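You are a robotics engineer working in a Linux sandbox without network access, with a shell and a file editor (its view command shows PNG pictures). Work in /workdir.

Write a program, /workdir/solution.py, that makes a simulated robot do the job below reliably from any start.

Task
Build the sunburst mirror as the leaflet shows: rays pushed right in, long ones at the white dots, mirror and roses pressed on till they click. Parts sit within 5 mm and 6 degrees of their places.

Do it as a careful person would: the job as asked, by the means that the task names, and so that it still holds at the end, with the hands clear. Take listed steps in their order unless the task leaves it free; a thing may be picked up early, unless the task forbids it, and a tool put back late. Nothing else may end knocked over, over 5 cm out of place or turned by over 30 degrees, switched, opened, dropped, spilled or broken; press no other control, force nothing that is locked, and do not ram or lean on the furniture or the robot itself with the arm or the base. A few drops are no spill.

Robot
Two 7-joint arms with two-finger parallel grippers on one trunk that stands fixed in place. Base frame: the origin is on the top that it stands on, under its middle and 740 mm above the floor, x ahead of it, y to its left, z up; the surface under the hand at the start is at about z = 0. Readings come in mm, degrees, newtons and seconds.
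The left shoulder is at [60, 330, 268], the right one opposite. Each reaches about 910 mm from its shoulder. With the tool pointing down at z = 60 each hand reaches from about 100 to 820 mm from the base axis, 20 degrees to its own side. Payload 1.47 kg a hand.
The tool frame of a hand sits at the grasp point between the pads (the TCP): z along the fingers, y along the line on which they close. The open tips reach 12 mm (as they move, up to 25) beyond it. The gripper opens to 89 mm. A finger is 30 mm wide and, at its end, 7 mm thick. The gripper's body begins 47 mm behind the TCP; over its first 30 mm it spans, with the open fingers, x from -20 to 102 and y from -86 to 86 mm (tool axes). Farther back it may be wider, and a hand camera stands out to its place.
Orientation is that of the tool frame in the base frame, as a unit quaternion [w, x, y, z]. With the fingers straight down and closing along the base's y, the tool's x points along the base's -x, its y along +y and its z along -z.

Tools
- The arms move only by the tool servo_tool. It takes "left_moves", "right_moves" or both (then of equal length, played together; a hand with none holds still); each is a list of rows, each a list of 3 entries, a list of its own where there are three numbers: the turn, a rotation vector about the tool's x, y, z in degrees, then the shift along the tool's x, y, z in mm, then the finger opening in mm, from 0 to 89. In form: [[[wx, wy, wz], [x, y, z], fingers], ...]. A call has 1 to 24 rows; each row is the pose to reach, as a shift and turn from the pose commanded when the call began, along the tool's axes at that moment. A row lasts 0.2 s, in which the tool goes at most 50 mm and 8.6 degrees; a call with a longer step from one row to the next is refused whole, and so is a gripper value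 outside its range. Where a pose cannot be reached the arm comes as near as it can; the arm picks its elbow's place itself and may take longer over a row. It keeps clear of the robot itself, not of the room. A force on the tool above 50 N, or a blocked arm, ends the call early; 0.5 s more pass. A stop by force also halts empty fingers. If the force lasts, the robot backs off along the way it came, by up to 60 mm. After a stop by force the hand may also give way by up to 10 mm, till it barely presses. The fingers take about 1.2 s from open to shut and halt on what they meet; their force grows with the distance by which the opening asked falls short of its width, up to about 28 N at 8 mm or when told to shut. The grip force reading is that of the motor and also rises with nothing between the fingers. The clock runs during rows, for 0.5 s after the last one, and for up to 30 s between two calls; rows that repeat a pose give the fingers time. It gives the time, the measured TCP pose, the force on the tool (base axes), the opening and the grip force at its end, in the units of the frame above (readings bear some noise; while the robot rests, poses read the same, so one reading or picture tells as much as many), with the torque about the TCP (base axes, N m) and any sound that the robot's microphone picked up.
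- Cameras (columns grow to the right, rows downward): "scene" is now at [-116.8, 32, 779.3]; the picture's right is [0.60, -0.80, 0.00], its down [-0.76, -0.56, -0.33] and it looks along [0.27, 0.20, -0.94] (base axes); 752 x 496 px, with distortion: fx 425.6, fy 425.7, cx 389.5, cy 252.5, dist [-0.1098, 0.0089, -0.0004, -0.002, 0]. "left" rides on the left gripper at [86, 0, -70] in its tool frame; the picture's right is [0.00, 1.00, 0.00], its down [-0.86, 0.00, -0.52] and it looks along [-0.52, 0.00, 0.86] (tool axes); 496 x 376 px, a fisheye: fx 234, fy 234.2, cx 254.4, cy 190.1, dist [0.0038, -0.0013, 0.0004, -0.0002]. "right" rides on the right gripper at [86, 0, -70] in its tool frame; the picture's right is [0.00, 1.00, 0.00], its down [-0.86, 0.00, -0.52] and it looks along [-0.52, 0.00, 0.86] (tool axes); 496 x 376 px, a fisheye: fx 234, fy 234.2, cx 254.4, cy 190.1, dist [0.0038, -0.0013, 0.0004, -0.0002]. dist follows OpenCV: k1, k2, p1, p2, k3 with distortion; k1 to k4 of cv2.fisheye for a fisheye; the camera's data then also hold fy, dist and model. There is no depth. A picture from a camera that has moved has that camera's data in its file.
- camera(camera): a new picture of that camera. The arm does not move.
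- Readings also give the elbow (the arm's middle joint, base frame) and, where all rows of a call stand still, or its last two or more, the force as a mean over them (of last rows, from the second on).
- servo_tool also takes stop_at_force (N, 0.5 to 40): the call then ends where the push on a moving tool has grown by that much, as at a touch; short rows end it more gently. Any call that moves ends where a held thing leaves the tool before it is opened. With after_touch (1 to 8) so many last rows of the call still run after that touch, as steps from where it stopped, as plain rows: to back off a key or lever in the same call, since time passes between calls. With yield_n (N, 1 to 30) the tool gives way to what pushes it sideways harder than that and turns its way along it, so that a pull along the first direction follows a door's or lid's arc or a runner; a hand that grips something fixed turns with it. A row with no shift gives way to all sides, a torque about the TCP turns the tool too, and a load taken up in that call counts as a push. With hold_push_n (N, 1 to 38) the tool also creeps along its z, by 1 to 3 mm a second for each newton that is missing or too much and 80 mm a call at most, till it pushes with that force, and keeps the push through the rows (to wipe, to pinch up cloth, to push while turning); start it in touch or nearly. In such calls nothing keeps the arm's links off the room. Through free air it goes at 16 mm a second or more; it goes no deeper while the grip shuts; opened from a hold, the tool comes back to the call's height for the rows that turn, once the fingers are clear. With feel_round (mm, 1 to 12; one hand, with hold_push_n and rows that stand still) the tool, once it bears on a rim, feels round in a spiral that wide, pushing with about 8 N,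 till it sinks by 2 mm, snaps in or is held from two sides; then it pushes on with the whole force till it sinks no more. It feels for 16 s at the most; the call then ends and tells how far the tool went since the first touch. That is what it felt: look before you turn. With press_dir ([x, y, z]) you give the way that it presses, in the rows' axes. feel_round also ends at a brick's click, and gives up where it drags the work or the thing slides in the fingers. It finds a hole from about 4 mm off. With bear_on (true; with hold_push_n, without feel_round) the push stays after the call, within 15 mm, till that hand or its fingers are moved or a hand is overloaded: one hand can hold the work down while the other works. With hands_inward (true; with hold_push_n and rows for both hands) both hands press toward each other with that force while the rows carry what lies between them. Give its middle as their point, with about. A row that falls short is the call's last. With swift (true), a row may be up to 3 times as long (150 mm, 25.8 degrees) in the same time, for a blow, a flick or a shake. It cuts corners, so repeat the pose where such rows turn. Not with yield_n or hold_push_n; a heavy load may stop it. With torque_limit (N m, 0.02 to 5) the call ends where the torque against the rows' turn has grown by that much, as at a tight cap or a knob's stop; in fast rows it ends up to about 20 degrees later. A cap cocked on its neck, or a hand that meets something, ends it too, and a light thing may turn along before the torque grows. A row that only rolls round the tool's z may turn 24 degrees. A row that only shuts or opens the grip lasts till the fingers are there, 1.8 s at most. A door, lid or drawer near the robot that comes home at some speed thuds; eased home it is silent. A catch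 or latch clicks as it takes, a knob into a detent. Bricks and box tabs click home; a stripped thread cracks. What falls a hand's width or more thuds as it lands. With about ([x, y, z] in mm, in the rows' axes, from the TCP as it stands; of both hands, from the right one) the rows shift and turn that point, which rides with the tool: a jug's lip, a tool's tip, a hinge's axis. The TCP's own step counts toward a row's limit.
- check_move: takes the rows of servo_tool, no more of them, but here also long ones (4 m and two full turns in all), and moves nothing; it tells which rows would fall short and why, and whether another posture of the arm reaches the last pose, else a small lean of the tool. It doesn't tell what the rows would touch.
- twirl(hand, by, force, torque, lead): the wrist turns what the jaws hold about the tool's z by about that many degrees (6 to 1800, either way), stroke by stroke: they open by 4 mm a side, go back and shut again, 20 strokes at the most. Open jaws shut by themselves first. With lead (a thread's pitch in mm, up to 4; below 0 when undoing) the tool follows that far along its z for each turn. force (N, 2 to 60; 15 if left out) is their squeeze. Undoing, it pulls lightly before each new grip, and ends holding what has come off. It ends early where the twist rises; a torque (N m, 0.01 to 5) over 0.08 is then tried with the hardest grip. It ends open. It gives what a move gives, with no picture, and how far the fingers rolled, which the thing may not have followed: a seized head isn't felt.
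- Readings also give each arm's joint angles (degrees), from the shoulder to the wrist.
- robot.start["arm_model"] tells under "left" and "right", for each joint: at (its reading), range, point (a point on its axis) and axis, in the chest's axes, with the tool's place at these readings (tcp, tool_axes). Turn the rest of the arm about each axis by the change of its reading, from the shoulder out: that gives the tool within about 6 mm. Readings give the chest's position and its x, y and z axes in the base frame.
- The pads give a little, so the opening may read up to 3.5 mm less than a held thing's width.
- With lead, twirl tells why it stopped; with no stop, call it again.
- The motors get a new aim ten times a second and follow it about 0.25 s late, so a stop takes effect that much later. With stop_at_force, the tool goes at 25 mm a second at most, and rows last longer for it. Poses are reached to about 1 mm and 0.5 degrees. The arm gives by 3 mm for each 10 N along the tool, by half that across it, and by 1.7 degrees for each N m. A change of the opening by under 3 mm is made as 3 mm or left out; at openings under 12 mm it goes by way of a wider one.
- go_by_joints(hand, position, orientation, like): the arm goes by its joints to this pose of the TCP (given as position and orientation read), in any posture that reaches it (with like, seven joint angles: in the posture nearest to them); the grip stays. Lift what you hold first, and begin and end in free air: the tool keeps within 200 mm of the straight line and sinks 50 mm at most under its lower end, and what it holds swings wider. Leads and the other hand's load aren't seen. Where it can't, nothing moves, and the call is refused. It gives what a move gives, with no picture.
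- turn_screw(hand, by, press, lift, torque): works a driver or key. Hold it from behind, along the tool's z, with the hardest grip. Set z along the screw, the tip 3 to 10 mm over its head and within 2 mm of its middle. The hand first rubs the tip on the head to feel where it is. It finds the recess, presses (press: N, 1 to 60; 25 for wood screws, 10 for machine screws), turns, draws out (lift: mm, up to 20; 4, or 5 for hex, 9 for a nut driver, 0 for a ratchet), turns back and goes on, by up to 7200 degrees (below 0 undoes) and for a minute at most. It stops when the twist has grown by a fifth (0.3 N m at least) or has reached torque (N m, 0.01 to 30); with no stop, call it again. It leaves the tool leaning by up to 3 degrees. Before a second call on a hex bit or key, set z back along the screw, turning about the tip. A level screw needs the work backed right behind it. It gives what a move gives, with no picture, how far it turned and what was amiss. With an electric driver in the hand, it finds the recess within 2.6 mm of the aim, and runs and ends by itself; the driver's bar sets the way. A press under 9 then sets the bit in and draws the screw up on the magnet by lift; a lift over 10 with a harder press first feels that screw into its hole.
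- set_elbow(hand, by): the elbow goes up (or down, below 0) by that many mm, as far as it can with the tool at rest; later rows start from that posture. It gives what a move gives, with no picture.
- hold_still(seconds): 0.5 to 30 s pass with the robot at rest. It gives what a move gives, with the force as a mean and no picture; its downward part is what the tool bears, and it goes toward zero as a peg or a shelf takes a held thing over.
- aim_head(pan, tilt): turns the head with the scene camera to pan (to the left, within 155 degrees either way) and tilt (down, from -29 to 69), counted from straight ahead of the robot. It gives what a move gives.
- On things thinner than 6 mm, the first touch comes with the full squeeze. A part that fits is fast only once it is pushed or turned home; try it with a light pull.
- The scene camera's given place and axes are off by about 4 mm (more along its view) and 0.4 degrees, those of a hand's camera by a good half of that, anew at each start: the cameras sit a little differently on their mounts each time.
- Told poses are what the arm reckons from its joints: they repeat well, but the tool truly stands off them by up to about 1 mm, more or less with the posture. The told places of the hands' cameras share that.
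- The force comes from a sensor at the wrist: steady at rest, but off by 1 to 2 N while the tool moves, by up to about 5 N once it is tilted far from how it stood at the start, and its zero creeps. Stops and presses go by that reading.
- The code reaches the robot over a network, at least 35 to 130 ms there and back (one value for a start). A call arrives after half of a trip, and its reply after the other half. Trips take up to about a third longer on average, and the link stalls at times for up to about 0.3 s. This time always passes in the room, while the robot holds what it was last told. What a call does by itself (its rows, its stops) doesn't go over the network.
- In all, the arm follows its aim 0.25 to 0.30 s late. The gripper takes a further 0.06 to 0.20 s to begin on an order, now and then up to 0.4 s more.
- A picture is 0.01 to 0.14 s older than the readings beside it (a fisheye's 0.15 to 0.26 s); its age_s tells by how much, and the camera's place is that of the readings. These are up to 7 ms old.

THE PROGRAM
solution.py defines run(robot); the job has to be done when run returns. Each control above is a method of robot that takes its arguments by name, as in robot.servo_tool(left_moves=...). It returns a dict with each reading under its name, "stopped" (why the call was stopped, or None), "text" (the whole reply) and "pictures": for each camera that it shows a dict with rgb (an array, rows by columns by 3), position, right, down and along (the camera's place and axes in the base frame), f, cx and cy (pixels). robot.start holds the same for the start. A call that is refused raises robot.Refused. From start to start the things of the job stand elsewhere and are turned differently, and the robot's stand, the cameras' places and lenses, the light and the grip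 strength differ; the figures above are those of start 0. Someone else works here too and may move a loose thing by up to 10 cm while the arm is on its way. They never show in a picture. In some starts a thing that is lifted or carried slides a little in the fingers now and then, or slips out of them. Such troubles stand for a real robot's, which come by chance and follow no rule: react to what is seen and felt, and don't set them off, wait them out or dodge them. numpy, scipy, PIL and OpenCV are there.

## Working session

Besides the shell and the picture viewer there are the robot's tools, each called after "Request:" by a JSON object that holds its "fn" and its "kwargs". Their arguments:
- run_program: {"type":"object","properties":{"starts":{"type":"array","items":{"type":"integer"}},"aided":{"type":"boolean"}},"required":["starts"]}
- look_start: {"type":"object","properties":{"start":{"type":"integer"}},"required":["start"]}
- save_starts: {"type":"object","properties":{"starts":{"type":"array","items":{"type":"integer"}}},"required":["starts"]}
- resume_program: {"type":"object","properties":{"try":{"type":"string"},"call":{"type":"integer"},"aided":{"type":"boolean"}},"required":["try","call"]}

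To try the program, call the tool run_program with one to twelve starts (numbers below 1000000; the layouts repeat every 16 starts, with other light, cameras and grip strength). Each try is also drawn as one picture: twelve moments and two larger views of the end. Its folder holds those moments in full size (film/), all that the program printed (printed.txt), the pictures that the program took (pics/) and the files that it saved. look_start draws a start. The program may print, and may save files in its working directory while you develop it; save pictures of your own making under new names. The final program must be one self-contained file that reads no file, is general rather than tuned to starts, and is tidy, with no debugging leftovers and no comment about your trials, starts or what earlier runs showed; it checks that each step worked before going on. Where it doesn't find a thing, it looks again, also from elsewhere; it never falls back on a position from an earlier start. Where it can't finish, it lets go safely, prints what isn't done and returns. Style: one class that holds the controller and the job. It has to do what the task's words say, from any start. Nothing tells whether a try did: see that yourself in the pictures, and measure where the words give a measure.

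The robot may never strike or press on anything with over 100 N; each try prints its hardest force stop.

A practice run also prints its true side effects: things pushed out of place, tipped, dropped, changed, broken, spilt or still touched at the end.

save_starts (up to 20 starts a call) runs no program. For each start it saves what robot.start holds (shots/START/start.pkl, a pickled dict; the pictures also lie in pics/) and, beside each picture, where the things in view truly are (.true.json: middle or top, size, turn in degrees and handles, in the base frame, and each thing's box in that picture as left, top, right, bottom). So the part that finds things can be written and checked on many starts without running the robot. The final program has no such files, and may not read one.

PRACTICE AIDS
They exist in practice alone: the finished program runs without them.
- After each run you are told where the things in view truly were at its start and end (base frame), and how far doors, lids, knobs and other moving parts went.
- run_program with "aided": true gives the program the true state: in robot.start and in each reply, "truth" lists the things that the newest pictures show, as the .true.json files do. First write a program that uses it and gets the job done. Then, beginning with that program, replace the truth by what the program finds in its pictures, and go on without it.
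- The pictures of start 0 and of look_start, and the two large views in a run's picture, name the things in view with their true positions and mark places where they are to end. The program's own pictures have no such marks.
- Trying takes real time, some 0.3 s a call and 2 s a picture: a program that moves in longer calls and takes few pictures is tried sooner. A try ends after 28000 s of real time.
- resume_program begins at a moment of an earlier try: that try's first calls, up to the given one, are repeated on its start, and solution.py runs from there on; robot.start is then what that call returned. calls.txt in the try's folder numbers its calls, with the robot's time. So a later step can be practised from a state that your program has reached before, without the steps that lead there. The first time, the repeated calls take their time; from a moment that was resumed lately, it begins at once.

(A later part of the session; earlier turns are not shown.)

```bash
cd /workdir && sed -n 400,810p src/30_class.py
```

```text
        slabs = outline(hub)
        for place in self.places[:12]:
            part, ray = self.seated(place, hub), RAYS[place.kind]
            slabs += [((part.at + start * part.axis)[:2], (part.at + (end + 28) * part.axis)[:2], radius, 0)
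                      for start, end, radius in ((0, ray.head_at, ray.head_radius + 2), (ray.grip_at, ray.grip_at, 24))]
        return slabs

    def choose_site(self):
        """The place and turn for the hub at which all rays fit, lie on the table and can be pushed in."""
        table, rays = self.scene.table, [part for part in self.loose if part.kind in RAYS]
        racked = [ray for ray in rays
                  if slab_distance(self.scene.racks.get(ray.kind, []), ray.at + RAYS[ray.kind].rails[1] * ray.axis) < 8]
        slabs = self.fixed_slabs() + [slab for ray in racked for slab in outline(ray)]
        room = self.free_room(slabs)
        centres = table.grid[::2, ::2].reshape(-1, 3)
        centres = centres[(room(centres) > 100) & (table_inset(table, centres) > 85)]
        sites = []
        for yaw in range(0, 60, 5):
            star = Record(kind="hub", at=np.zeros(3), yaw=yaw)
            lanes = self.star_slabs(star)
            spare = np.min([room(centres + at_height(point, 0)) - radius for start, end, radius, _ in lanes
                            for point in np.linspace(start, end, int(norm(end - start) / 22) + 1)], 0)
            at = centres[spare > 5]
            cost = 60 * np.exp(-spare[spare > 5] / 10)
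            for part in self.loose:
                cost += 15 * (slab_distance(lanes, middle_of(part) - at) < 40)
            effort = np.zeros(len(at))
            for place in self.places[:12]:
                part, ray = self.seated(place, star), RAYS[place.kind]
                grip = at + part.at + (ray.grip_at + 14) * part.axis
                cost += ray.length / 5 * ramp(table_inset(table, at + part.at + ray.head_at * part.axis), 14, 2)
                cost += 15 * ramp(table_inset(table, grip), 30, -10)
                effort += np.min([self.awkwardness(hand, grip) + self.relay_cost(hand, place.kind) for hand in HANDS], 0)
            sites += [Record(kind="hub", at=at[i], yaw=yaw, cost=cost[i], guess=cost[i] + effort[i]) for i in range(len(at))]
        tried, good = [], []
        for site in sorted(sites, key=lambda site: site.guess):
            if any(norm(site.at - other.at) + 3 * abs(wrap(site.yaw - other.yaw, 60)) < 30 + len(tried) for other in tried):
                continue
            tried.append(site)
            for place in self.places:
                plans = self.plan_grasps(self.seated(place, site), slabs, hub=site)
                if not plans:
                    break
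                site.cost += min(plan.cost + self.relay_cost(plan.hand, place.kind) for plan in plans.values())
            else:
                good.append(site)
            if len(good) == 5 or len(tried) == 60:
                break
        if not good:
            raise RuntimeError("there is no room to build")
        return min(good, key=lambda site: site.cost)

    def relay_cost(self, hand, kind):
        """What it adds that the other hand has to pass this one the parts of a kind."""
        far = [norm((middle_of(part) - SHOULDER[hand])[:2]) > 690 for part in self.loose if part.kind == kind]
        return 14 * np.mean(far) if far else 0

    # ------------------------------------------------------------ taking and putting down

    def reach_down(self, hand, position, axes):
        """Lowers the open fingers to a grasp, feeling for anything in their way."""
        self.move(hand, position + 12 * UP - 20 * axes[:, 2], axes=axes, pace=15)
        if self.move(hand, position + 12 * UP, position + 2 * UP, pace=5, stop_at_force=6):
            raise RuntimeError("the fingers met something on their way down")
        self.move(hand, position, axes=axes)

    def take(self, part, plan):
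        """Looks at a loose part from just above and picks it up. Gives False if the plan has gone stale."""
        hand, shape = plan.hand, KIT[part.kind]
        self.set_fingers(hand, max(shape.opening, 44))
        self.travel(hand, plan.joints)
        if self.see_part(self.look(hand), part) > 9 or not grasp_pose(part, plan.style):
            return False
        position, axes = grasp_pose(part, plan.style)
        self.opening[hand] = shape.opening
        self.reach_down(hand, position, axes)
        self.set_fingers(hand, shape.closing)
        if not self.grips(hand) or abs(self.width(hand) - shape.width) > 2.5 + 0.06 * shape.width:
            raise RuntimeError(f"the fingers missed a part ({part.kind})")
        position, axes = self.position(hand), self.axes(hand)
        balls = part_balls(part)
        balls[:, :3] = (balls[:, :3] - position) @ axes
        self.held = Record(hand=hand, part=part, style=plan.style, balls=balls, axes=axes,
                           at=(part.at - position) @ axes * (1, 0, 1))
        self.loose = [other for other in self.loose if other is not part]
        self.move(hand, position + 12 * UP, position + 12 * UP - 62 * axes[:, 2], pace=16)
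        return True

    def let_go(self, hand):
        """Opens the fingers just clear of what they hold and lifts them away."""
        self.held = None
        self.set_fingers(hand, min(self.width(hand) + 10, 89))
        self.rise(hand)

    def rise(self, hand):
        position = self.position(hand) - 12 * self.axes(hand)[:, 2]
        self.move(hand, position, at_height(position, max(position[2], SAFE_Z + 50)), pace=18)

    def plan_laying(self, laid, turned):
        """A plan to lay the held part down like this, turned so far about the vertical since it was taken."""
        held = self.held
        axes = turn(2, turned) @ held.axes
        if laid.kind in RAYS:
            axes = grasp_pose(laid, Record(spin=held.style.spin, pitch=0, roll=0, slide=0))[1] @ turn(1, held.style.pitch)
        position, opening = laid.at - axes @ held.at, KIT[laid.kind].width + 10
        fingers = finger_balls(opening - 10)
        position = position + max(0.5, 1.5 - (position[2] + fingers[:, :3] @ axes[2] - fingers[:, 3]).min()) * UP
        return self.plan_reach(held.hand, [position, position + 76 * UP], axes, arm_balls(held.hand, opening, held.balls))

    def lay(self, laid, plan):
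        part = self.held.part
        self.travel(plan.hand, plan.joints)
        self.move(plan.hand, plan.path[0] + 30 * UP, axes=plan.axes)
        if not self.move(plan.hand, plan.path[0] + 2 * UP, pace=5, stop_at_force=5):
            self.move(plan.hand, plan.path[0], axes=plan.axes)
        vars(part).update(vars(laid))
        if part is not self.hub:
            self.loose.append(part)
        self.let_go(plan.hand)

    def lay_aside(self, takers):
        """Lays the held part on a free spot, off the star's ground, where one of these hands can take it."""
        part, giver = self.held.part, self.held.hand
        slabs = self.slabs(without=part)
        room = self.free_room(slabs + ([] if part is self.hub else self.star_slabs(self.site)))
        spots = self.scene.table.grid[::4, ::4].reshape(-1, 3)
        spots = spots[(room(spots) > 28) & (table_inset(self.scene.table, spots) > 50)]
        turns = self.random.uniform(-180, 180, len(spots))
        balls = part_balls(part)
        points = spots[:, None] + (balls[:, :3] - middle_of(part)) @ turn(2, turns).transpose(0, 2, 1)
        spare = (np.minimum(room(points), table_inset(self.scene.table, points) - 10) - balls[:, 3]).min(1)
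        cost = 60 * np.exp(-spare / 15) + self.awkwardness(giver, spots) + 0.01 * norm(spots - self.site.at)
        cost += np.min([self.awkwardness(hand, spots) for hand in takers], 0) + 0.01 * norm(spots - self.position(giver))
        options = []
        for i in [i for i in np.argsort(cost) if spare[i] > 8][:80]:
            if part.kind in RAYS:
                ray = RAYS[part.kind]
                axis = heading(yaw_of(part.axis) + turns[i]) + (ray.head_radius - ROD_RADIUS) / ray.head_at * UP
                laid = Record(kind=part.kind, at=at_height(spots[i] - axis * ray.length / 2, ROD_RADIUS), axis=axis / norm(axis))
            else:
                laid = Record(kind=part.kind, at=spots[i], yaw=part.yaw + turns[i])
            plan = self.plan_laying(laid, turns[i])
            retakes = plan and self.plan_grasps(laid, slabs, takers)
            if retakes:
                options.append((cost[i] + plan.cost + min(retake.cost for retake in retakes.values()), laid, plan))
            if len(options) == 6:
                break
        if not options:
            raise RuntimeError(f"there is no spot to lay a part ({part.kind}) down")
        self.lay(*min(options, key=lambda option: option[0])[1:])

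    def pass_on(self, part, takers):
        """Takes a part in whatever way it can be had and lays it where one of these hands takes it well."""
        for _ in range(4):
            plans = self.plan_grasps(part, self.slabs(without=part), plain=False)
            if not plans:
                break
            if self.take(part, min(plans.values(), key=lambda plan: plan.cost)):
                return self.lay_aside(takers)
        raise RuntimeError(f"a part ({part.kind}) is out of reach")

    def fetch(self, parts, goals):
        """Gets one of these parts into a hand in a way that suits one of the goal plans, which it returns."""
        if not goals:
            raise RuntimeError(f"the place for a part ({parts[0].kind}) is out of reach")
        easiest = min(goals.values(), key=lambda goal: goal.cost)
        parts = sorted(parts, key=lambda part: self.awkwardness(easiest.hand, middle_of(part)) + 0.02 * norm(middle_of(part) - self.site.at))
        part, passed = parts[0], False
        for _ in range(6):
            plans = self.plan_grasps(part, self.slabs(without=part), {hand for hand, _ in goals})
            costs = {key: plans[key].cost + goals[key].cost for key in plans if key in goals}
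            key = min(costs, key=costs.get, default=None)
            if key is None or not passed and costs[key] > easiest.cost + 75:
                self.pass_on(part, [easiest.hand])
                passed = True
            elif self.take(part, plans[key]):
                return goals[key]
        raise RuntimeError(f"a part ({part.kind}) could not be taken")

    def set_up_hub(self):
        """Clears the site, carries the hub there and calibrates the hands' cameras on it."""
        self.site = self.site or self.choose_site()
        for hand in self.uncalibrated:
            if norm((self.hub.at - SHOULDER[hand])[:2]) < 620:
                self.calibrate(hand)
        self.uncalibrated = [hand for hand in HANDS if hand not in self.mounts]
        for part in list(self.loose):
            balls = part_balls(part)
            if (slab_distance(self.star_slabs(self.site), balls[:, :3]) - balls[:, 3]).min() < (0 if part.kind in RAYS else 16):
                self.pass_on(part, [min(HANDS, key=lambda hand: self.awkwardness(hand, self.site.at))])
        self.fetch([self.hub], self.plan_grasps(self.site, self.slabs(without=self.hub)))
        options = []
        for yaw in self.site.yaw + np.arange(0, 360, 60):
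            laid = Record(kind="hub", at=self.site.at, yaw=yaw)
            options.append((laid, self.plan_laying(laid, yaw - self.hub.yaw)))
        options = [option for option in options if option[1]]
        if not options:
            raise RuntimeError("the hub's site is out of reach")
        self.lay(*min(options, key=lambda option: option[1].cost))

    # ------------------------------------------------------------ fitting

    def touch_down(self, hand, expected):
        """Lowers the tool till what it holds touches, and tells how far above the expected place that is."""
        free = self.force(hand)
        for height in np.arange(2.5, -5, -0.9):
            push = (self.feel(hand, expected + height * UP) - free)[2]
            if push > 0.6:
                return self.position(hand)[2] + GRIP_GIVE * push - expected[2]
        return -np.inf

    def grip_lightly(self, hand):
        """Takes a lying ray so lightly that it can still swivel in the fingers."""
        for _ in range(10):
            self.set_fingers(hand, 14)
            self.set_fingers(hand, self.light_opening[hand])
            force = self.state[f"{hand}_grip_force"]
            self.light_opening[hand] += np.clip(force - LIGHT_GRIP, -2, 5) / 10
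            if 0.5 * LIGHT_GRIP < force < 1.6 * LIGHT_GRIP:
                break

    def slide_in(self, hand, shift):
        """Slides the ray that lies between the fingers, its tip in the hole, this much farther in."""
        self.grip_lightly(hand)
        start = self.aim[hand]
        for point in np.linspace(start, start + shift, int(norm(shift) / 5.5) + 2)[1:]:
            self.feel(hand, point)

    def insert_ray(self, place, hand, axes):
        """Feels for the hub's top with the held ray's tip, which gives the hole's height, and pushes it in."""
        seat = self.seated(place)
        home, depth = seat.at - axes @ self.held.at, HUB_RADIUS - HOLE_BOTTOM
        beside_dot = 12 * np.cross(UP, seat.axis) * (place.kind == "long")
        on_top = home + (depth - 7) * seat.axis + beside_dot + (HUB_TOP + ROD_RADIUS - HOLE_Z) * UP
        self.move(hand, on_top + 55 * UP, on_top + 10 * UP, axes=axes, pace=16, rest=4)
        error = self.touch_down(hand, on_top)
        if abs(error) > 3.5:
            return False
        home, on_top = home + error * UP, on_top + (error + 4) * UP
        mouth = home + (depth + 3) * seat.axis
        self.move(hand, on_top, on_top, at_height(mouth + 3 * seat.axis, on_top[2]), mouth, pace=6)
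        self.feel(hand, home + (depth - ENTRY) * seat.axis)
        place.filled, self.held = True, None
        self.slide_in(hand, (ENTRY - depth - OVERSHOOT) * seat.axis + 0.7 * UP)
        return True

    def press(self, hand, lowest, hardest):
        """Presses down till a click, a height or a force, giving way sideways so that the hub stays put."""
        free, force, self.clicked = self.force(hand), np.zeros(3), False
        for _ in range(45):
            if self.clicked or self.position(hand)[2] < lowest or force[2] > hardest(self.position(hand)[2]):
                break
            force = self.feel(hand, self.aim[hand] + at_height(ARM_GIVE * force * (force[2] > 1.5), -2.0)) - free
        return self.clicked

    def press_on(self, place, hand, axes):
        """Sets the held mirror or rose on its peg and presses it down."""
        home = self.seated(place).at - axes @ self.held.at
        self.move(hand, home + 55 * UP, home + 14 * UP, axes=axes, pace=14, rest=4)
        place.home = self.press(hand, home[2] - 3, lambda z: 30 if z < home[2] + 5 else 6)
        place.filled = place.home or self.position(hand)[2] < home[2] + 5
        self.ease_off(hand)
        return place.filled

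    def ease_off(self, hand):
        """Takes the force off the tool without moving what it bears on."""
        for _ in range(5):
            if self.force(hand)[2] > 2.5:
                self.feel(hand, self.aim[hand] + self.force(hand) * (ARM_GIVE, ARM_GIVE, 0.4))

    def fit(self, place):
        """Fetches a part for this place of the hub and fits it, or lays it down if it sits badly in the fingers."""
        parts = [part for part in self.loose if part.kind == place.kind]
        if not parts:
            raise RuntimeError(f"a part ({place.kind}) was not found")
        goal = self.fetch(parts, self.plan_grasps(self.seated(place), self.slabs(without=self.hub), hub=self.hub))
        self.travel(goal.hand, goal.joints)
        view = self.look(goal.hand)
        if self.see_hub(view) > 12:
            raise RuntimeError("the hub has moved")
        axes = grasp_pose(self.seated(place), goal.style)[1]
        if self.sits_well(view) and (self.insert_ray if place.kind in RAYS else self.press_on)(place, goal.hand, axes):
            self.let_go(goal.hand)
            self.inspect([place])
        else:
            self.rise(goal.hand)
            self.lay_aside([goal.hand])

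    def sits_well(self, view):
        """Notes how far the held part has slid in the fingers, and tells whether it can be fitted so."""
        held, axes = self.held, self.axes(self.held.hand)
        if held.part.kind in ROUND:
            return True
        way = 1 if held.style.spin else -1
        ray = Record(kind=held.part.kind, at=self.position(held.hand) + axes @ held.at, axis=way * axes[:, 0])
        slid = head_shift(view, ray) if held.style.spin else tip_shift(view, ray)
        if slid is not None:
            held.at[0] += way * slid
        return slid is not None and abs(slid) < 12

    def push_home(self, place):
        """Pushes a ray that stands out right in, or presses from above on a part that hasn't clicked."""
        part = self.seated(place)
        if place.kind in RAYS:
            part.at = part.at + place.gap * part.axis
        plans = self.plan_grasps(part, self.slabs(without=place) if place.kind in RAYS else [], tuple(self.mounts) or HANDS)
        if not plans:
            raise RuntimeError(f"the place for a part ({place.kind}) is out of reach")
        plan = min(plans.values(), key=lambda plan: plan.cost)
        hand, shape = plan.hand, KIT[place.kind]
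        self.set_fingers(hand, shape.opening if place.kind in RAYS else shape.pressing)
        self.travel(hand, plan.joints)
        if place.kind in RAYS:
            self.reach_down(hand, plan.path[0], plan.axes)
            self.slide_in(hand, -(place.gap + OVERSHOOT) * part.axis)
        else:
            top = part.at + (shape.height + FINGER_TIP) * UP
            self.move(hand, top + 12 * UP, axes=plan.axes, pace=14, rest=4)
            place.home = self.press(hand, top[2] - 6, lambda z: shape.hardest) or self.position(hand)[2] < top[2] + 1
            self.ease_off(hand)
        self.let_go(hand)
        self.inspect([place])

    def inspect(self, places):
        """Looks from above at these places of the hub: which hold a part, and is each ray right in?"""
        while places:
            first = places[0]
            yaw, out = self.hub.yaw + first.angle, {"long": 70, "short": 50}.get(first.kind, 0)
            view = self.view_from_above(self.hub.at + out * heading(yaw), 300, tuple(self.mounts) or HANDS, yaw, (-0.2, 0, 0.98))
            if not view:
                raise RuntimeError("the hub can't be looked at")
            if self.see_hub(view) > 5:
                places = places + [place for place in self.places if place.filled]
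            for place in self.places:
                seat = self.seated(place)
                far_end = seat.at + RAYS[place.kind].length * seat.axis if place.kind in RAYS else seat.at
                if place is first or in_clear_view(view, far_end):
                    gap = measure_gap(view, seat)
                    place.filled = gap is not None and -4 < gap < HUB_RADIUS - HOLE_BOTTOM - 1
                    place.gap = gap if place.filled else 0.0
                    place.home = place.filled and (gap < MOST_GAP if place.kind in RAYS else place.home)
                    places = [other for other in places if other is not place]

    # ------------------------------------------------------------ the job

    def free_hands(self):
        """Brings both hands up, with whatever they hold laid down."""
        for hand in HANDS:
            if self.held and self.held.hand == hand:
                self.rise(hand)
                try:
                    self.lay_aside(HANDS)
                except RuntimeError:
                    if self.held:
                        self.move(hand, at_height(self.position(hand), FINGER_TIP), pace=5, stop_at_force=5)
                    self.let_go(hand)
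            elif self.position(hand)[2] < SAFE_Z + 25:
                self.let_go(hand)

    def work(self):
        """Does the next step of the job. Gives False when none is left."""
        todo = [place for place in self.places if not place.home]
        stage = todo[0].kind if todo else "done"
        if not any(place.filled for place in self.places) and not (self.site and norm(self.hub.at - self.site.at) < 8):
            self.set_up_hub()
        elif self.uncalibrated:
            self.calibrate(self.uncalibrated[0])
            self.uncalibrated = [hand for hand in self.uncalibrated[1:] if hand not in self.mounts]
        elif stage not in self.stages_begun:
            self.inspect([place for place in self.places if place.filled])
            if sum(not place.home for place in self.places) == len(todo):
                self.stages_begun.append(stage)
        elif not todo:
            return False
        else:
            (self.push_home if todo[0].filled else self.fit)(todo[0])
        return True

    def build(self):
        """Works till the job is done or stops getting on; after any trouble the table is surveyed anew."""
        troubled, most_home, patience = True, 0, PATIENCE
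        while patience:
            try:
                if troubled:
                    self.free_hands()
                    self.explore()
                    troubled = False
                if not self.work():
                    break
            except (RuntimeError, self.robot.Refused) as trouble:
                print(f"Looking again: {trouble}.")
                troubled = True
            home = sum(place.home for place in self.places)
            most_home, patience = max(home, most_home), PATIENCE if home > most_home else patience - 1
        self.finish()

    def finish(self):
        """Lets go, takes the hands away and says what is left undone."""
        try:
            self.free_hands()
            for hand in sorted(HANDS, key=lambda hand: self.position(hand)[2]):
                self.travel(hand, PARKED)
        except (RuntimeError, self.robot.Refused) as trouble:
            print(f"The arms are not parked: {trouble}.")
        undone = [f"{place.kind} at {place.angle} degrees" for place in self.places if not place.home]
        print(f"Not fitted: {', '.join(undone)}." if undone else "The sunburst mirror is built.")


def run(robot):
    SunburstBuilder(robot).build()
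```

```bash
cd /workdir && cat dev/hook.py dev/build.sh dev/lg.sh; ls runs; ls runs/016_start3 | head -30
```

```text
# ======== dev hook
import pickle, traceback, time, os, sys
np.set_printoptions(precision=1, suppress=True, linewidth=220)
KN = {'hub': 'hub', 'long': 'long rosebud', 'short': 'short pearl', 'mirror': 'mirror', 'rose': 'paper rose'}
OPT = dict()  # OPTIONS
class Proxy:
    def __init__(s, r): s.r = r; s.start = r.start; s.Refused = r.Refused; s.n = OPT.get('call', 0); s.truth = r.start.get('truth'); s.f = open('log.txt', 'w'); s.b = None; s.last = None; s.all = []
    def log(s, *a): print(f"{s.n:4d} {s.b.state['t']:6.1f}", *a, file=s.f, flush=True)
    def near(s, kind, at):
        c = [t for t in s.truth or [] if KN[kind] in t['name'] and 'rack' not in t['name']]
        t = min(c, key=lambda t: norm(np.array(t['centre']) - at), default=None)
        return t if t and norm((np.array(t['centre']) - at)[:2]) < 30 else None
    def __getattr__(s, name):
        def f(**k):
            s.n += 1; b = s.b
            try: o = getattr(s.r, name)(**k)
            except s.Refused as e: s.log('REFUSED', name, e, k.get('like'), b.joints(k.get('hand', 'left'))); raise
            if o.get('truth'): s.truth = o['truth']
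            s.all.append((s.n, name, {a: v for a, v in o.items() if a not in ('pictures', 'text')}))
            ex = [l for l in o['text'].splitlines() if l.startswith('heard') or 'reach' in l or 'would' in l]
            if o['stopped'] or ex: s.log('!!', name, str(o['stopped'])[:110], [l[:200] for l in ex])
            if name == 'go_by_joints' and np.abs(np.array(o[k['hand'] + '_joint angles']) - k['like']).max() > 10: s.log('!! posture', np.array(k['like']), o[k['hand'] + '_joint angles'])
            if b.held and name != 'camera' and s.truth:
                h = b.held; p = np.array(o[h.hand + '_position']); R = Rotation.from_quat(np.roll(o[h.hand + '_orientation'], -1)).as_matrix()
                m = h.at + (middle_of(h.part) - h.part.at + UP * {'hub': 16.5, 'mirror': 5.5, 'rose': 14.7}.get(h.part.kind, 0)) @ h.axes
                t = s.near(h.part.kind, p + R @ m)
                if t:
                    d = (t['centre'] - p) @ R - m
                    if s.last is None or s.last[0] is not h or norm(d - s.last[1]) > 1.8: s.last = (h, d); s.log('   inhand', h.part.kind, d, 'tilt', t['tilt'], 'w', o[h.hand + '_grip_width'], o[h.hand + '_grip_force'])
            return o
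        return f
class Dev(SunburstBuilder):
    def log(b, *a): b.robot.log(*a)
    def err(b, part):
        t = b.robot.near(part.kind, middle_of(part))
        return '' if not t else f"err {(middle_of(part) - t['centre'])[:2]} {wrap((yaw_of(part.axis) if part.kind in RAYS else part.yaw) - t['yaw'], 120):.1f} z{t['centre'][2]} tilt{t['tilt']}"
    def see_hub(b, v):
        m = super().see_hub(v); h = measure_hub(v, b.scene, 0)
        b.log('  hub', b.hub.at[:2], round(b.hub.yaw, 2), f'moved {m:.1f} n{len(h.angles)} sc{h.scale:.3f} mf{h.misfit:.2f}', b.err(b.hub)); return m
    def see_part(b, v, p):
        m = super().see_part(v, p)
        if p.kind != 'hub': b.log('  part', p.kind, middle_of(p), f"moved {m:.1f} mf{getattr(p, 'misfit', 0):.1f}", b.err(p))
        return m
    def calibrate(b, h): super().calibrate(h); b.log('calib', h, h in b.mounts and np.round(b.mounts[h], 2).tolist())
    def explore(b):
        b.log('explore'); super().explore(); s = b.scene
        b.log('scene', s.table.centre, s.table.half, s.leaflet.foot, round(s.leaflet.yaw), s.tall, list(s.racks), ''.join(p.kind[0] for p in b.loose))
        pickle.dump((s.table, s.leaflet, s.tall, [b.hub] + b.loose), open(f'world{b.robot.n}.pkl', 'wb')); b.world = b.robot.n
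    def take(b, p, plan): b.log(' take', p.kind, plan.hand, middle_of(p), [getattr(plan.style, a) for a in ('spin', 'pitch', 'roll', 'slide')], round(plan.cost)); return super().take(p, plan)
    def lay(b, l, plan): b.log(' lay', l.kind, plan.hand, middle_of(l), round(plan.cost)); return super().lay(l, plan)
    def feel(b, h, s):
        f = super().feel(h, s); b.log('      feel', b.position(h), b.position(h) - s, np.round(f @ b.axes(h), 2).tolist()); return f
    def set_fingers(b, h, g):
        super().set_fingers(h, g)
        if 0 < g < 11 or g == 28: b.log('      grip', round(g, 2), b.width(h), b.state[h + '_grip_force'])
    def touch_down(b, *a): r = super().touch_down(*a); b.log('  touch', round(r, 2)); return r
    def sits_well(b, v): a = b.held.at.copy(); r = super().sits_well(v); b.log('  sits', b.held.part.kind, b.held.style.spin, r, a, b.held.at - a); return r
    def fit(b, p): b.log('FIT', p.kind, p.angle); return super().fit(p)
    def push_home(b, p): b.log('PUSH', p.kind, p.angle, p.gap); return super().push_home(p)
    def inspect(b, places):
        super().inspect(places); o = []; H = b.robot.near('hub', b.hub.at)
        for p in b.places:
            t = b.robot.near(p.kind, middle_of(b.seated(p)))
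            if p.filled or any(p is q for q in places): o.append(f"{p.kind[0]}{p.angle}:{f'{p.gap:.1f}' if p.filled else 'EMPTY'}" + (f"({norm((np.array(t['centre']) - H['centre'])[:2]) - norm((middle_of(b.seated(p)) - b.hub.at)[:2]):.1f},{t['centre'][2]:.0f})" if t and H else ''))
        b.log('  inspect', *o)
    def work(b):
        pickle.dump({k: v for k, v in vars(b).items() if k not in ('robot', 'state', 'scene')} | dict(racks=b.scene.racks), open(f'state{b.robot.n}.pkl', 'wb'))
        if sum(p.home for p in b.places) >= OPT.get('upto', 99): return False
        try: return super().work()
        except (RuntimeError, b.robot.Refused) as e:
            b.log('TROUBLE', e); OPT['troubles'] = OPT.get('troubles', 99) - 1
            if OPT['troubles'] < 0: return False
            raise
def run(robot):
    p = Proxy(robot); b = p.b = Dev(p); t = time.time()
    if 'call' in OPT:
        d = pickle.load(open(f"/workdir/runs/{OPT['run']}/state{OPT['call']}.pkl", 'rb')); w = pickle.load(open(f"/workdir/runs/{OPT['run']}/world{d['world']}.pkl", 'rb'))
        b.scene = Record(table=w[0], leaflet=w[1], tall=w[2], racks=d.pop('racks')); vars(b).update(d); pickle.dump(w, open(f'world{b.world}.pkl', 'wb'))
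        b.explore = lambda: vars(b).pop('explore')
    try: b.build()
    except Exception: traceback.print_exc(limit=-3, file=sys.stdout)
    pickle.dump(p.all, open('replies.pkl', 'wb'))
    print('calls', p.n, 'real', round(time.time() - t), 'cpu', round(time.process_time()))
#!/bin/bash
# build.sh [dev-hook] [options]
cd /workdir; cat src/*.py > dev/sol.py
if [ -n "$1" ]; then cat dev/sol.py dev/$1.py | sed "s/^OPT = dict()  # OPTIONS/OPT = dict($2)/" > solution.py; else cp dev/sol.py solution.py; fi
#!/bin/bash
# lg.sh run from to [grep -v pattern]
awk -v a=$2 -v b=$3 '$1>=a && $1<=b' /workdir/runs/$1/log.txt | grep -av -E "${4:-ZZZ}" | cut -c1-4,12-230 | sed 's/feel \[[^]]*\]/feel/; s/  */ /g; s/\[ /[/g; s/ \]/]/g; s/ z16.0 tilt0//'
002_start3
003_start13
004_start13
005_start13
006_start13
007_start4
008_start4
009_start5
010_start0
010_start1
010_start2
010_start3
010_start4
010_start5
010_start6
010_start7
011_start10
011_start11
011_start12
011_start13
011_start14
011_start15
011_start8
011_start9
012_start13
013_start11
014_start11
015_start11
016_start0
016_start11
016_start13
016_start3
calls.txt
film
film.png
log.txt
pics
printed.txt
replies.pkl
solution.py
state127.pkl
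state146.pkl
state159.pkl
state173.pkl
state186.pkl
state207.pkl
state220.pkl
state233.pkl
state250.pkl
state263.pkl
state276.pkl
state312.pkl
state35.pkl
state361.pkl
state409.pkl
state452.pkl
state491.pkl
state497.pkl
state514.pkl
state520.pkl
state537.pkl
state560.pkl
```

```bash
cd /workdir && dev/lg.sh 016_start3 0 600 'feel|grip|posture|inhand|  hub|part |sits'; cat runs/016_start3/printed.txt
```

```text
 0 explore
 35 scene [272. -194. 0.] [364. 702.] [411. -152. 0.] 0 [(array([494.8, -778.9, 0.]), np.float64(68.78475848823986))] ['long', 'short'] llllllssssssmrrr
 47 calib left [0.69, 0.87, -1.83, -0.14, 0.01, 0.01]
 61 calib right [-0.37, 2.47, -2.71, 0.21, 0.08, 0.07]
 61 take hub right [244.3 -121.6 0.] [105, 0, 0, 0] 11
 69 lay hub right [180. -756. 0.] 7
 76 FIT long 0
 76 take long right [181.4 181.7 15.] [0, 0, 10, 0] 38
 96 touch -1.05
 127 inspect l0:3.8(6.1,6)
 127 PUSH long 0 3.7842459154818773
 146 inspect l0:3.4(7.0,6)
 146 PUSH long 0 3.3734900270381076
 159 inspect l0:3.2(6.1,6)
 159 PUSH long 0 3.153255120667777
 173 inspect l0:3.3(6.1,7)
 173 PUSH long 0 3.3227573982009226
 186 inspect l0:3.4(6.1,7)
 186 PUSH long 0 3.3759832684593376
 207 inspect l0:3.0(5.3,7)
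 207 PUSH long 0 2.9966000395045693
 220 inspect l0:2.9(5.2,7)
 220 PUSH long 0 2.9225475936347873
 233 inspect l0:3.0(5.2,7)
 233 PUSH long 0 2.9749312069001346
 250 inspect l0:2.4(5.2,7)
 250 PUSH long 0 2.435246100684046
 263 inspect l0:2.6(4.2,8)
 263 PUSH long 0 2.6031666752099203
 276 inspect l0:2.2(4.2,8)
 276 FIT long 60
 276 take long right [-8.8 161.9 15.] [0, 0, -10, 0] 38
 282 take long right [-19.2 164.8 18.] [0, 0, 0, 0] 22
 299 touch 0.42
 312 inspect l0:1.8(4.2,8) l60:-0.6(0.1,11)
 312 FIT long 120
 312 take long right [141.4 177.7 15.] [0, 0, 0, 0] 23
 325 REFUSED go_by_joints it found no way there; nothing moved [-61.42343549602095, -31.49181898007358, 45.27013570371656, 141.14618802023926, 24.366010497684726, 65.7391976378992, -76.16354234176035] [14.7 62.1 85.8 
 326 REFUSED go_by_joints it found no way there; nothing moved [-61.3420169147652, 1.285593627905813, 83.8734219158007, 125.5367307701672, 10.690925395661653, 87.44977198683787, 99.58569259167416] [14.7 62.1 85.8 110
 336 touch 0.15
 361 inspect l0:1.8(4.1,8) l60:0.9(0.9,11) l120:0.6(1.7,11)
 361 FIT long 180
 361 take long right [30.9 165.9 15.] [0, 0, 0, 0] 26
 366 take long right [21.4 168.9 18.] [0, 0, 0, 0] 16
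 382 touch 1.08
 409 inspect l0:1.8(4.1,8) l60:0.9(0.9,11) l120:1.9(1.7,11) l180:0.2(1.0,11)
 409 FIT long 240
 409 take long right [101.8 175.7 15.] [0, 0, 0, 0] 28
 429 touch 0.14
 452 inspect l0:1.8(4.1,8) l60:0.9(0.9,11) l120:1.9(1.7,11) l180:1.8(1.0,11) l240:-0.4(0.4,11)
 452 FIT long 300
 452 take long right [61.6 171.7 15.] [0, 0, 0, 0] 34
 472 touch 0.05
 491 inspect l0:1.1(4.1,8) l60:0.9(0.9,11) l120:1.9(1.7,11) l180:1.8(1.0,11) l240:0.8(0.4,11) l300:-0.3(0.3,11)
 497 inspect l0:2.2(4.1,8) l60:0.9(0.9,11) l120:0.6(1.7,11) l180:1.7(1.0,11) l240:-0.6(0.4,11) l300:0.4(0.3,11)
 497 PUSH long 0 2.2151469098182046
 514 inspect l0:2.1(4.2,8) l60:1.8(1.5,11) l120:0.6(0.4,11) l180:1.7(-0.0,11) l240:-0.6(-0.2,11) l300:1.8(1.2,11)
 520 inspect l0:2.3(4.2,8) l60:2.3(1.5,11) l120:-0.1(0.4,11) l180:0.5(-0.0,11) l240:-0.6(-0.2,11) l300:1.4(1.2,11)
 520 PUSH long 0 2.310027843777447
 537 inspect l0:3.6(5.3,8) l60:2.7(2.1,11) l120:-0.1(-0.0,11) l180:0.5(-0.0,11) l240:-0.6(-0.2,11) l300:2.1(1.6,11)
 537 PUSH long 0 3.5641474540806954
 560 inspect l0:4.0(6.3,8) l60:2.5(2.1,11) l120:-0.1(-0.0,11) l180:0.5(-0.0,11) l240:-0.6(0.6,11) l300:1.8(1.6,11)
 560 PUSH long 0 3.965299318164965
 589 inspect l0:4.2(7.1,8) l60:3.6(3.5,11) l120:-0.1(0.5,11) l180:0.5(0.1,11) l240:-0.6(-0.5,11) l300:1.9(1.2,11)
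 589 PUSH long 0 4.205474155964898
Not fitted: long at 0 degrees, long at 60 degrees, short at 30 degrees, short at 90 degrees, short at 150 degrees, short at 210 degrees, short at 270 degrees, short at 330 degrees, mirror at 0 degrees, rose at 0 degrees, rose at 120 degrees, rose at 240 degrees.
calls 754 real 1776 cpu 71
```

View /workdir/runs/016_start3/film.png

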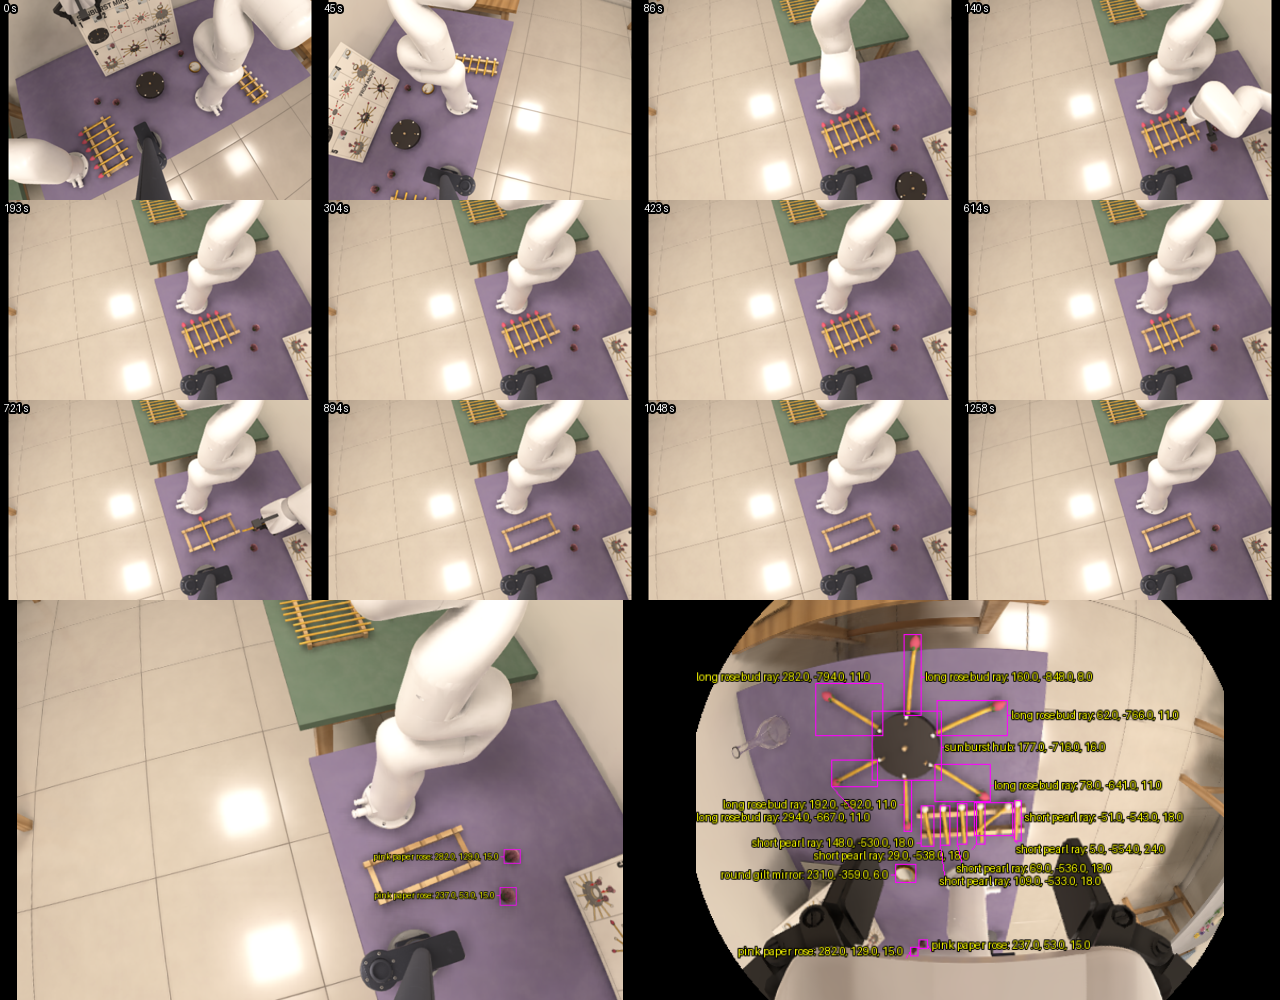

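```bash
cd /workdir && dev/lg.sh 016_start11 0 620 'feel|grip|posture|inhand|  hub|part |sits|REFUSED' | cut -c1-170; cat runs/016_start11/printed.txt | cut -c1-200
```

```text
 0 explore
 35 scene [32. -294. 0.] [360. 706.] [-101. -328. 0.] -178 [(array([-191. , 274.3, 0.]), np.float64(55.0))] ['long', 'short'] llllllssssssmrrr
 47 calib right [-0.48, 0.36, 0.33, -0.27, -0.03, 0.01]
 47 take hub right [241.1 -331.6 0.] [300, 0, 0, 0] 40
 56 lay hub right [-60. -820. 0.] 8
 63 TROUBLE all ways of the right arm were refused
 64 lay hub right [-28. -788. 0.] 6
 71 !! servo_tool stopped in row 16 (right hand): the force on the tool changed by as much as was asked; the commanded pose now []
 73 explore
 105 scene [32. -294. 0.] [360. 706.] [-103. -326. 0.] -178 [(array([-212.2, 267.8, 0.]), np.float64(55.0)), (array([-169.8, 289.2, 0.]), np.float64(55.0))] ['long', 'sho
 105 take hub right [256. -782. 0.] [0, 0, 0, 0] 3
 113 lay hub right [-60. -820. 0.] 1
 119 calib left False
 119 FIT long 0
 119 take long right [135.7 -684.6 15.] [0, 0, 10, 0] 31
 137 touch -0.23
 150 inspect l0:0.1(0.5,11)
 150 FIT long 60
 150 take long right [167.2 -659. 15.] [0, 0, 0, 0] 15
 167 touch 0.39
 196 inspect l0:1.5(0.5,11) l60:-0.2(0.0,11)
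 196 FIT long 120
 196 take long right [199.8 -636.5 15.] [0, 0, 0, 0] 10
 211 touch 0.19
 224 inspect l0:1.5(0.5,11) l60:1.4(0.9,11) l120:0.8(1.9,11)
 224 FIT long 180
 224 take long right [232. -612.4 15.] [0, 0, 0, 0] 12
 242 touch 0.81
 255 inspect l0:1.5(0.5,11) l60:1.4(0.9,11) l120:1.9(1.0,11) l180:0.4(1.5,11)
 255 FIT long 240
 255 take long right [265.4 -588.8 15.] [0, 0, 0, 0] 15
 274 touch 1.07
 297 inspect l0:1.5(0.5,11) l60:1.4(0.0,11) l120:1.9(1.0,11) l180:1.8(1.5,11) l240:0.9(1.3,11)
 297 FIT long 300
 297 take long right [297.6 -564.7 15.] [0, 0, -10, 0] 31
 313 touch 0.72
 330 inspect l0:1.8(1.5,11) l60:1.4(0.5,11) l120:1.9(0.5,11) l180:1.8(0.5,11) l240:1.5(1.3,11) l300:1.3(1.9,11)
 336 inspect l0:1.0(1.5,11) l60:0.9(0.5,11) l120:0.1(0.5,11) l180:1.3(0.5,11) l240:0.6(1.3,11) l300:1.9(1.9,11)
 336 FIT short 30
 336 take short right [203. -94.9 15.] [0, 0, -10, 0] 31
 355 touch 0.09
 372 inspect l0:13.1(13.5,11) l60:13.1(12.9,11) l120:0.3(0.4,11) l180:1.1(-0.5,11) l240:-0.1(0.3,11) l300:2.1(1.7,11) s30:20.7(21.7,6)
 372 PUSH long 0 13.136645761253359
 393 inspect l0:-0.3(-0.5,11) l60:13.0(12.9,11) l120:0.3(0.9,11) l180:1.1(0.5,11) l240:-0.1(0.3,11) l300:2.9(1.2,11)
 393 PUSH long 60 12.993743513850434
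 414 inspect l0:1.1(0.5,11) l60:-0.6(0.4,11) l120:1.5(1.4,11) l180:1.1(0.5,11) l240:-0.1(0.3,11) l300:2.9(0.9,11)
 414 PUSH long 300 2.861155937721363
 428 inspect l0:2.4(2.5,11) l60:-0.6(0.0,11) l120:1.5(-0.5,11) l180:1.1(-0.5,11) l240:1.0(0.3,11) l300:-0.6(0.2,11)
 428 PUSH long 0 2.390437585589329
 441 inspect l0:-0.3(-0.5,11) l60:1.3(0.0,11) l120:1.5(-0.5,11) l180:1.1(0.5,11) l240:1.0(0.8,11) l300:1.5(0.2,11)
 441 FIT short 30
 441 take short right [243.5 -92.9 15.] [0, 0, 10, 0] 43
 459 touch 0.6
 478 inspect l0:15.2(15.6,11) l60:17.1(15.6,11) l120:0.1(0.5,11) l180:1.1(0.5,11) l240:-0.3(0.7,11) l300:0.9(0.9,11) s30:EMPTY(20.8,6)
 478 PUSH long 0 15.217152343590458
 493 inspect l0:-0.2(-0.5,11) l60:17.0(15.6,11) l120:0.1(0.5,11) l180:1.1(0.5,11) l240:-0.3(0.7,11) l300:1.6(0.9,11)
 493 PUSH long 60 16.963202160072072
 509 inspect l0:1.1(0.5,11) l60:-0.7(-0.6,11) l120:1.0(0.4,11) l180:1.1(0.6,11) l240:-0.3(1.2,10) l300:1.6(1.4,11)
 509 FIT short 30
 509 take short right [162.6 -98.8 15.] [0, 0, 0, 0] 27
 527 touch 1.43
 564 inspect l0:5.8(6.6,11) l60:6.9(5.4,11) l120:0.6(1.0,11) l180:1.1(0.5,11) l240:-0.1(0.7,10) l300:1.5(0.9,11) s30:EMPTY(21.1,6)
 564 PUSH long 0 5.807150152926604
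 588 inspect l0:1.1(1.5,11) l60:7.0(6.2,11) l120:0.6(1.9,11) l180:1.1(0.5,11) l240:-0.1(-0.1,10) l300:1.9(0.9,11)
 588 PUSH long 60 7.006789957791196
 616 inspect l0:1.9(2.5,11) l60:-0.7(0.3,11) l120:1.1(1.4,11) l180:1.1(-0.5,11) l240:-0.1(-0.6,10) l300:1.9(1.4,11)
 616 FIT short 30
 616 take short right [122.1 -100.8 15.] [0, 0, 0, 0] 39
Looking again: all ways of the right arm were refused.
Not fitted: long at 60 degrees, long at 300 degrees, short at 30 degrees, short at 90 degrees, short at 150 degrees, short at 210 degrees, short at 270 degrees, short at 330 degrees, mirror at 0 degre
calls 674 real 1706 cpu 47
```

View /workdir/runs/016_start11/film.png

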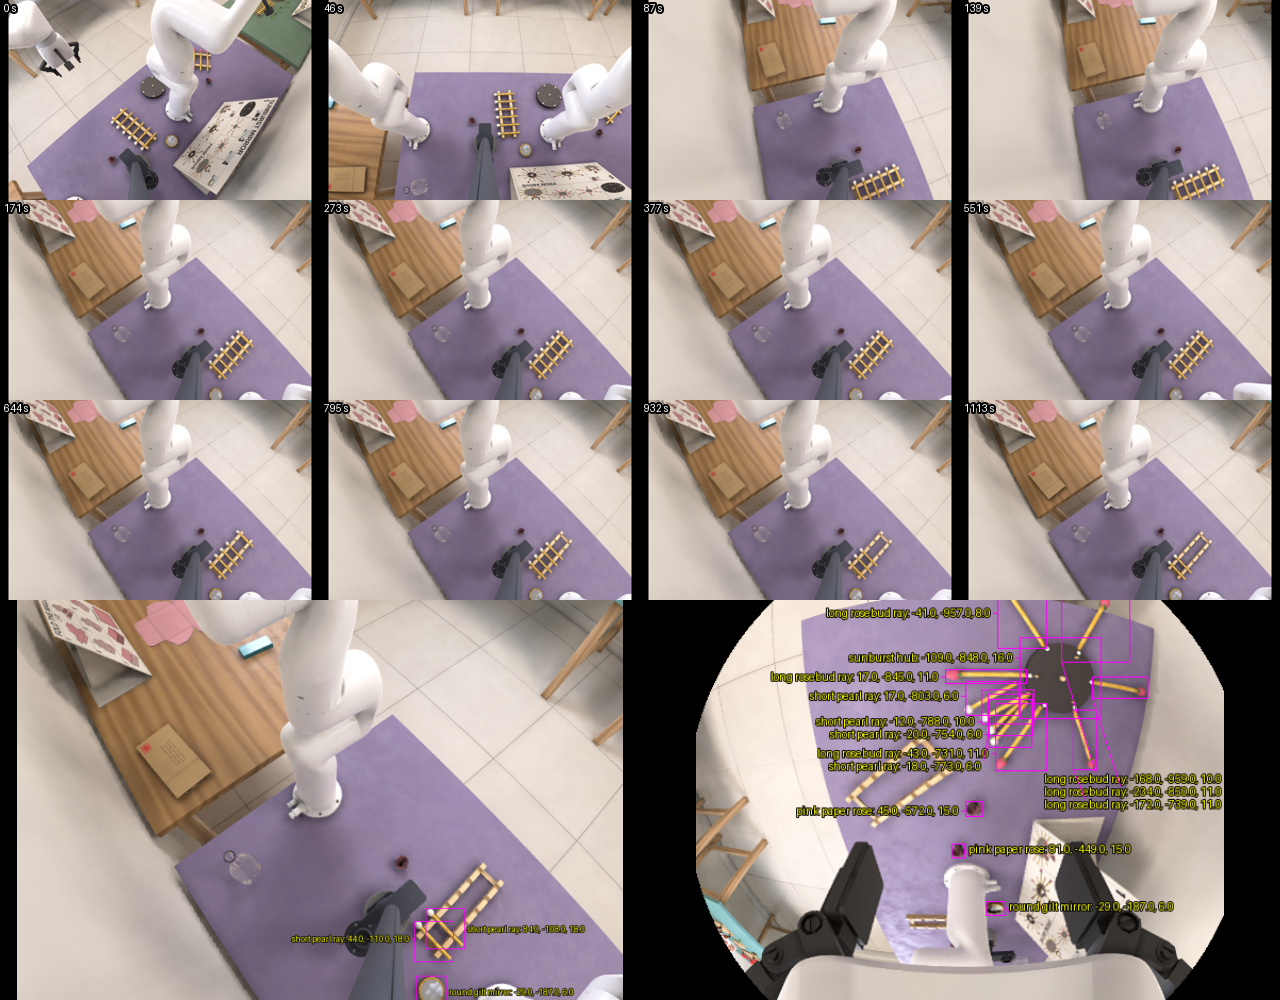

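```bash
cd /workdir && dev/lg.sh 016_start11 336 372 'posture|REFUSED' | cut -c1-170; echo; dev/lg.sh 016_start11 306 330 'posture|REFUSED' | cut -c1-170
```

```text
 336 hub [-60.6 -821.9] 0.29 moved 1.2 n6 sc1.004 mf0.60 err [0.4 -0.9] 0.3
 336 inspect l0:1.0(1.5,11) l60:0.9(0.5,11) l120:0.1(0.5,11) l180:1.3(0.5,11) l240:0.6(1.3,11) l300:1.9(1.9,11)
 336 FIT short 30
 336 take short right [203. -94.9 15.] [0, 0, -10, 0] 31
 341 part short [206.3 -99.9 18.] moved 6.7 mf-0.6 err [-0.7 0.1] -0.3 z18.0 tilt0
 346 inhand short [-0.7 -0.9 -0.5] tilt 2 w 8.0 27.3
 349 hub [-60.7 -822.1] 0.43 moved 0.4 n6 sc1.001 mf0.32 err [0.3 -1.1] 0.4
 349 sits short 0 True [54.1 0. 17.] [1. 0. 0.]
 351 feel [0.8 -0.2 -0.1] [-0.28, -0.72, 0.32]
 352 inhand short [-1.9 0.4 -0.3] tilt 8 w 8.0 27.9
 352 feel [0.9 -0.3 -0.2] [-0.18, -0.83, 0.23]
 353 feel [0.9 -0.4 0.7] [-0.18, -0.83, 0.2]
 354 feel [0.8 -0.4 0.6] [-0.2, -0.72, 0.33]
 355 feel [0.7 -0.4 0.8] [-0.05, -0.66, -0.9]
 355 touch 0.09
 357 feel [1.3 -0.3 0.1] [-0.42, -0.82, 0.1]
 359 grip 7.77 8.0 1.1
 360 feel [0.5 -0.6 0.] [-1.18, -0.62, -0.18]
 361 feel [0.7 -0.4 0.1] [-0.89, -1.08, -0.18]
 362 feel [1.3 -0.3 0.1] [-1.29, -0.87, -0.38]
 363 feel [1.2 -0. -0.1] [-1.21, -0.7, -0.03]
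 368 hub [-74.2 -829.4] 0.73 moved 15.7 n5 sc1.003 mf0.24 err [-1.2 -1.4] -0.3
 370 hub [-73.6 -829.5] 0.73 moved 0.6 n5 sc1.003 mf0.23 err [-0.6 -1.5] -0.3
 372 hub [-73.1 -828.6] 0.56 moved 1.3 n6 sc1.005 mf0.63 err [-0.1 -0.6] -0.4
 372 inspect l0:13.1(13.5,11) l60:13.1(12.9,11) l120:0.3(0.4,11) l180:1.1(-0.5,11) l240:-0.1(0.3,11) l300:2.1(1.7,11) s30:20.7(21.7,6)
 372 PUSH long 0 13.136645761253359

 308 hub [-60.4 -822.4] 0.57 moved 0.6 n5 sc1.003 mf0.19 err [-0.4 -1.4] -0.4
 308 sits long 0 True [82.6 0. 16.8] [0.7 0. 0.]
 310 feel [-0.1 -0.5 -0.4] [-0.71, 0.07, 0.11]
 311 feel [-0.1 -0.3 -0.3] [-0.81, 0.21, 0.11]
 312 feel [-0.1 -0.3 0.6] [-0.78, 0.21, 0.06]
 313 feel [-0.1 -0.7 0.6] [-0.97, 0.09, -0.98]
 313 touch 0.72
 315 feel [-0.4 -0.4 -0.] [-0.48, 0.3, 0.23]
 317 grip 7.35 8.0 13.3
 319 grip 7.85 8.4 0.0
 321 grip 7.67 8.0 2.8
 322 feel [0.1 -0.4 0.8] [-1.84, 0.26, -2.27]
 323 feel [0.1 -0.2 0.5] [-1.44, 0.69, -1.89]
 324 feel [-0.5 -0.4 0.6] [-0.64, 0.41, -0.29]
 325 feel [0.2 -0.4 0.4] [-0.7, 0.39, 0.0]
 330 hub [-61.4 -821.7] 0.4 moved 1.4 n5 sc1.003 mf0.23 err [-0.4 -0.7] 0.4
 330 inspect l0:1.8(1.5,11) l60:1.4(0.5,11) l120:1.9(0.5,11) l180:1.8(0.5,11) l240:1.5(1.3,11) l300:1.3(1.9,11)
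```

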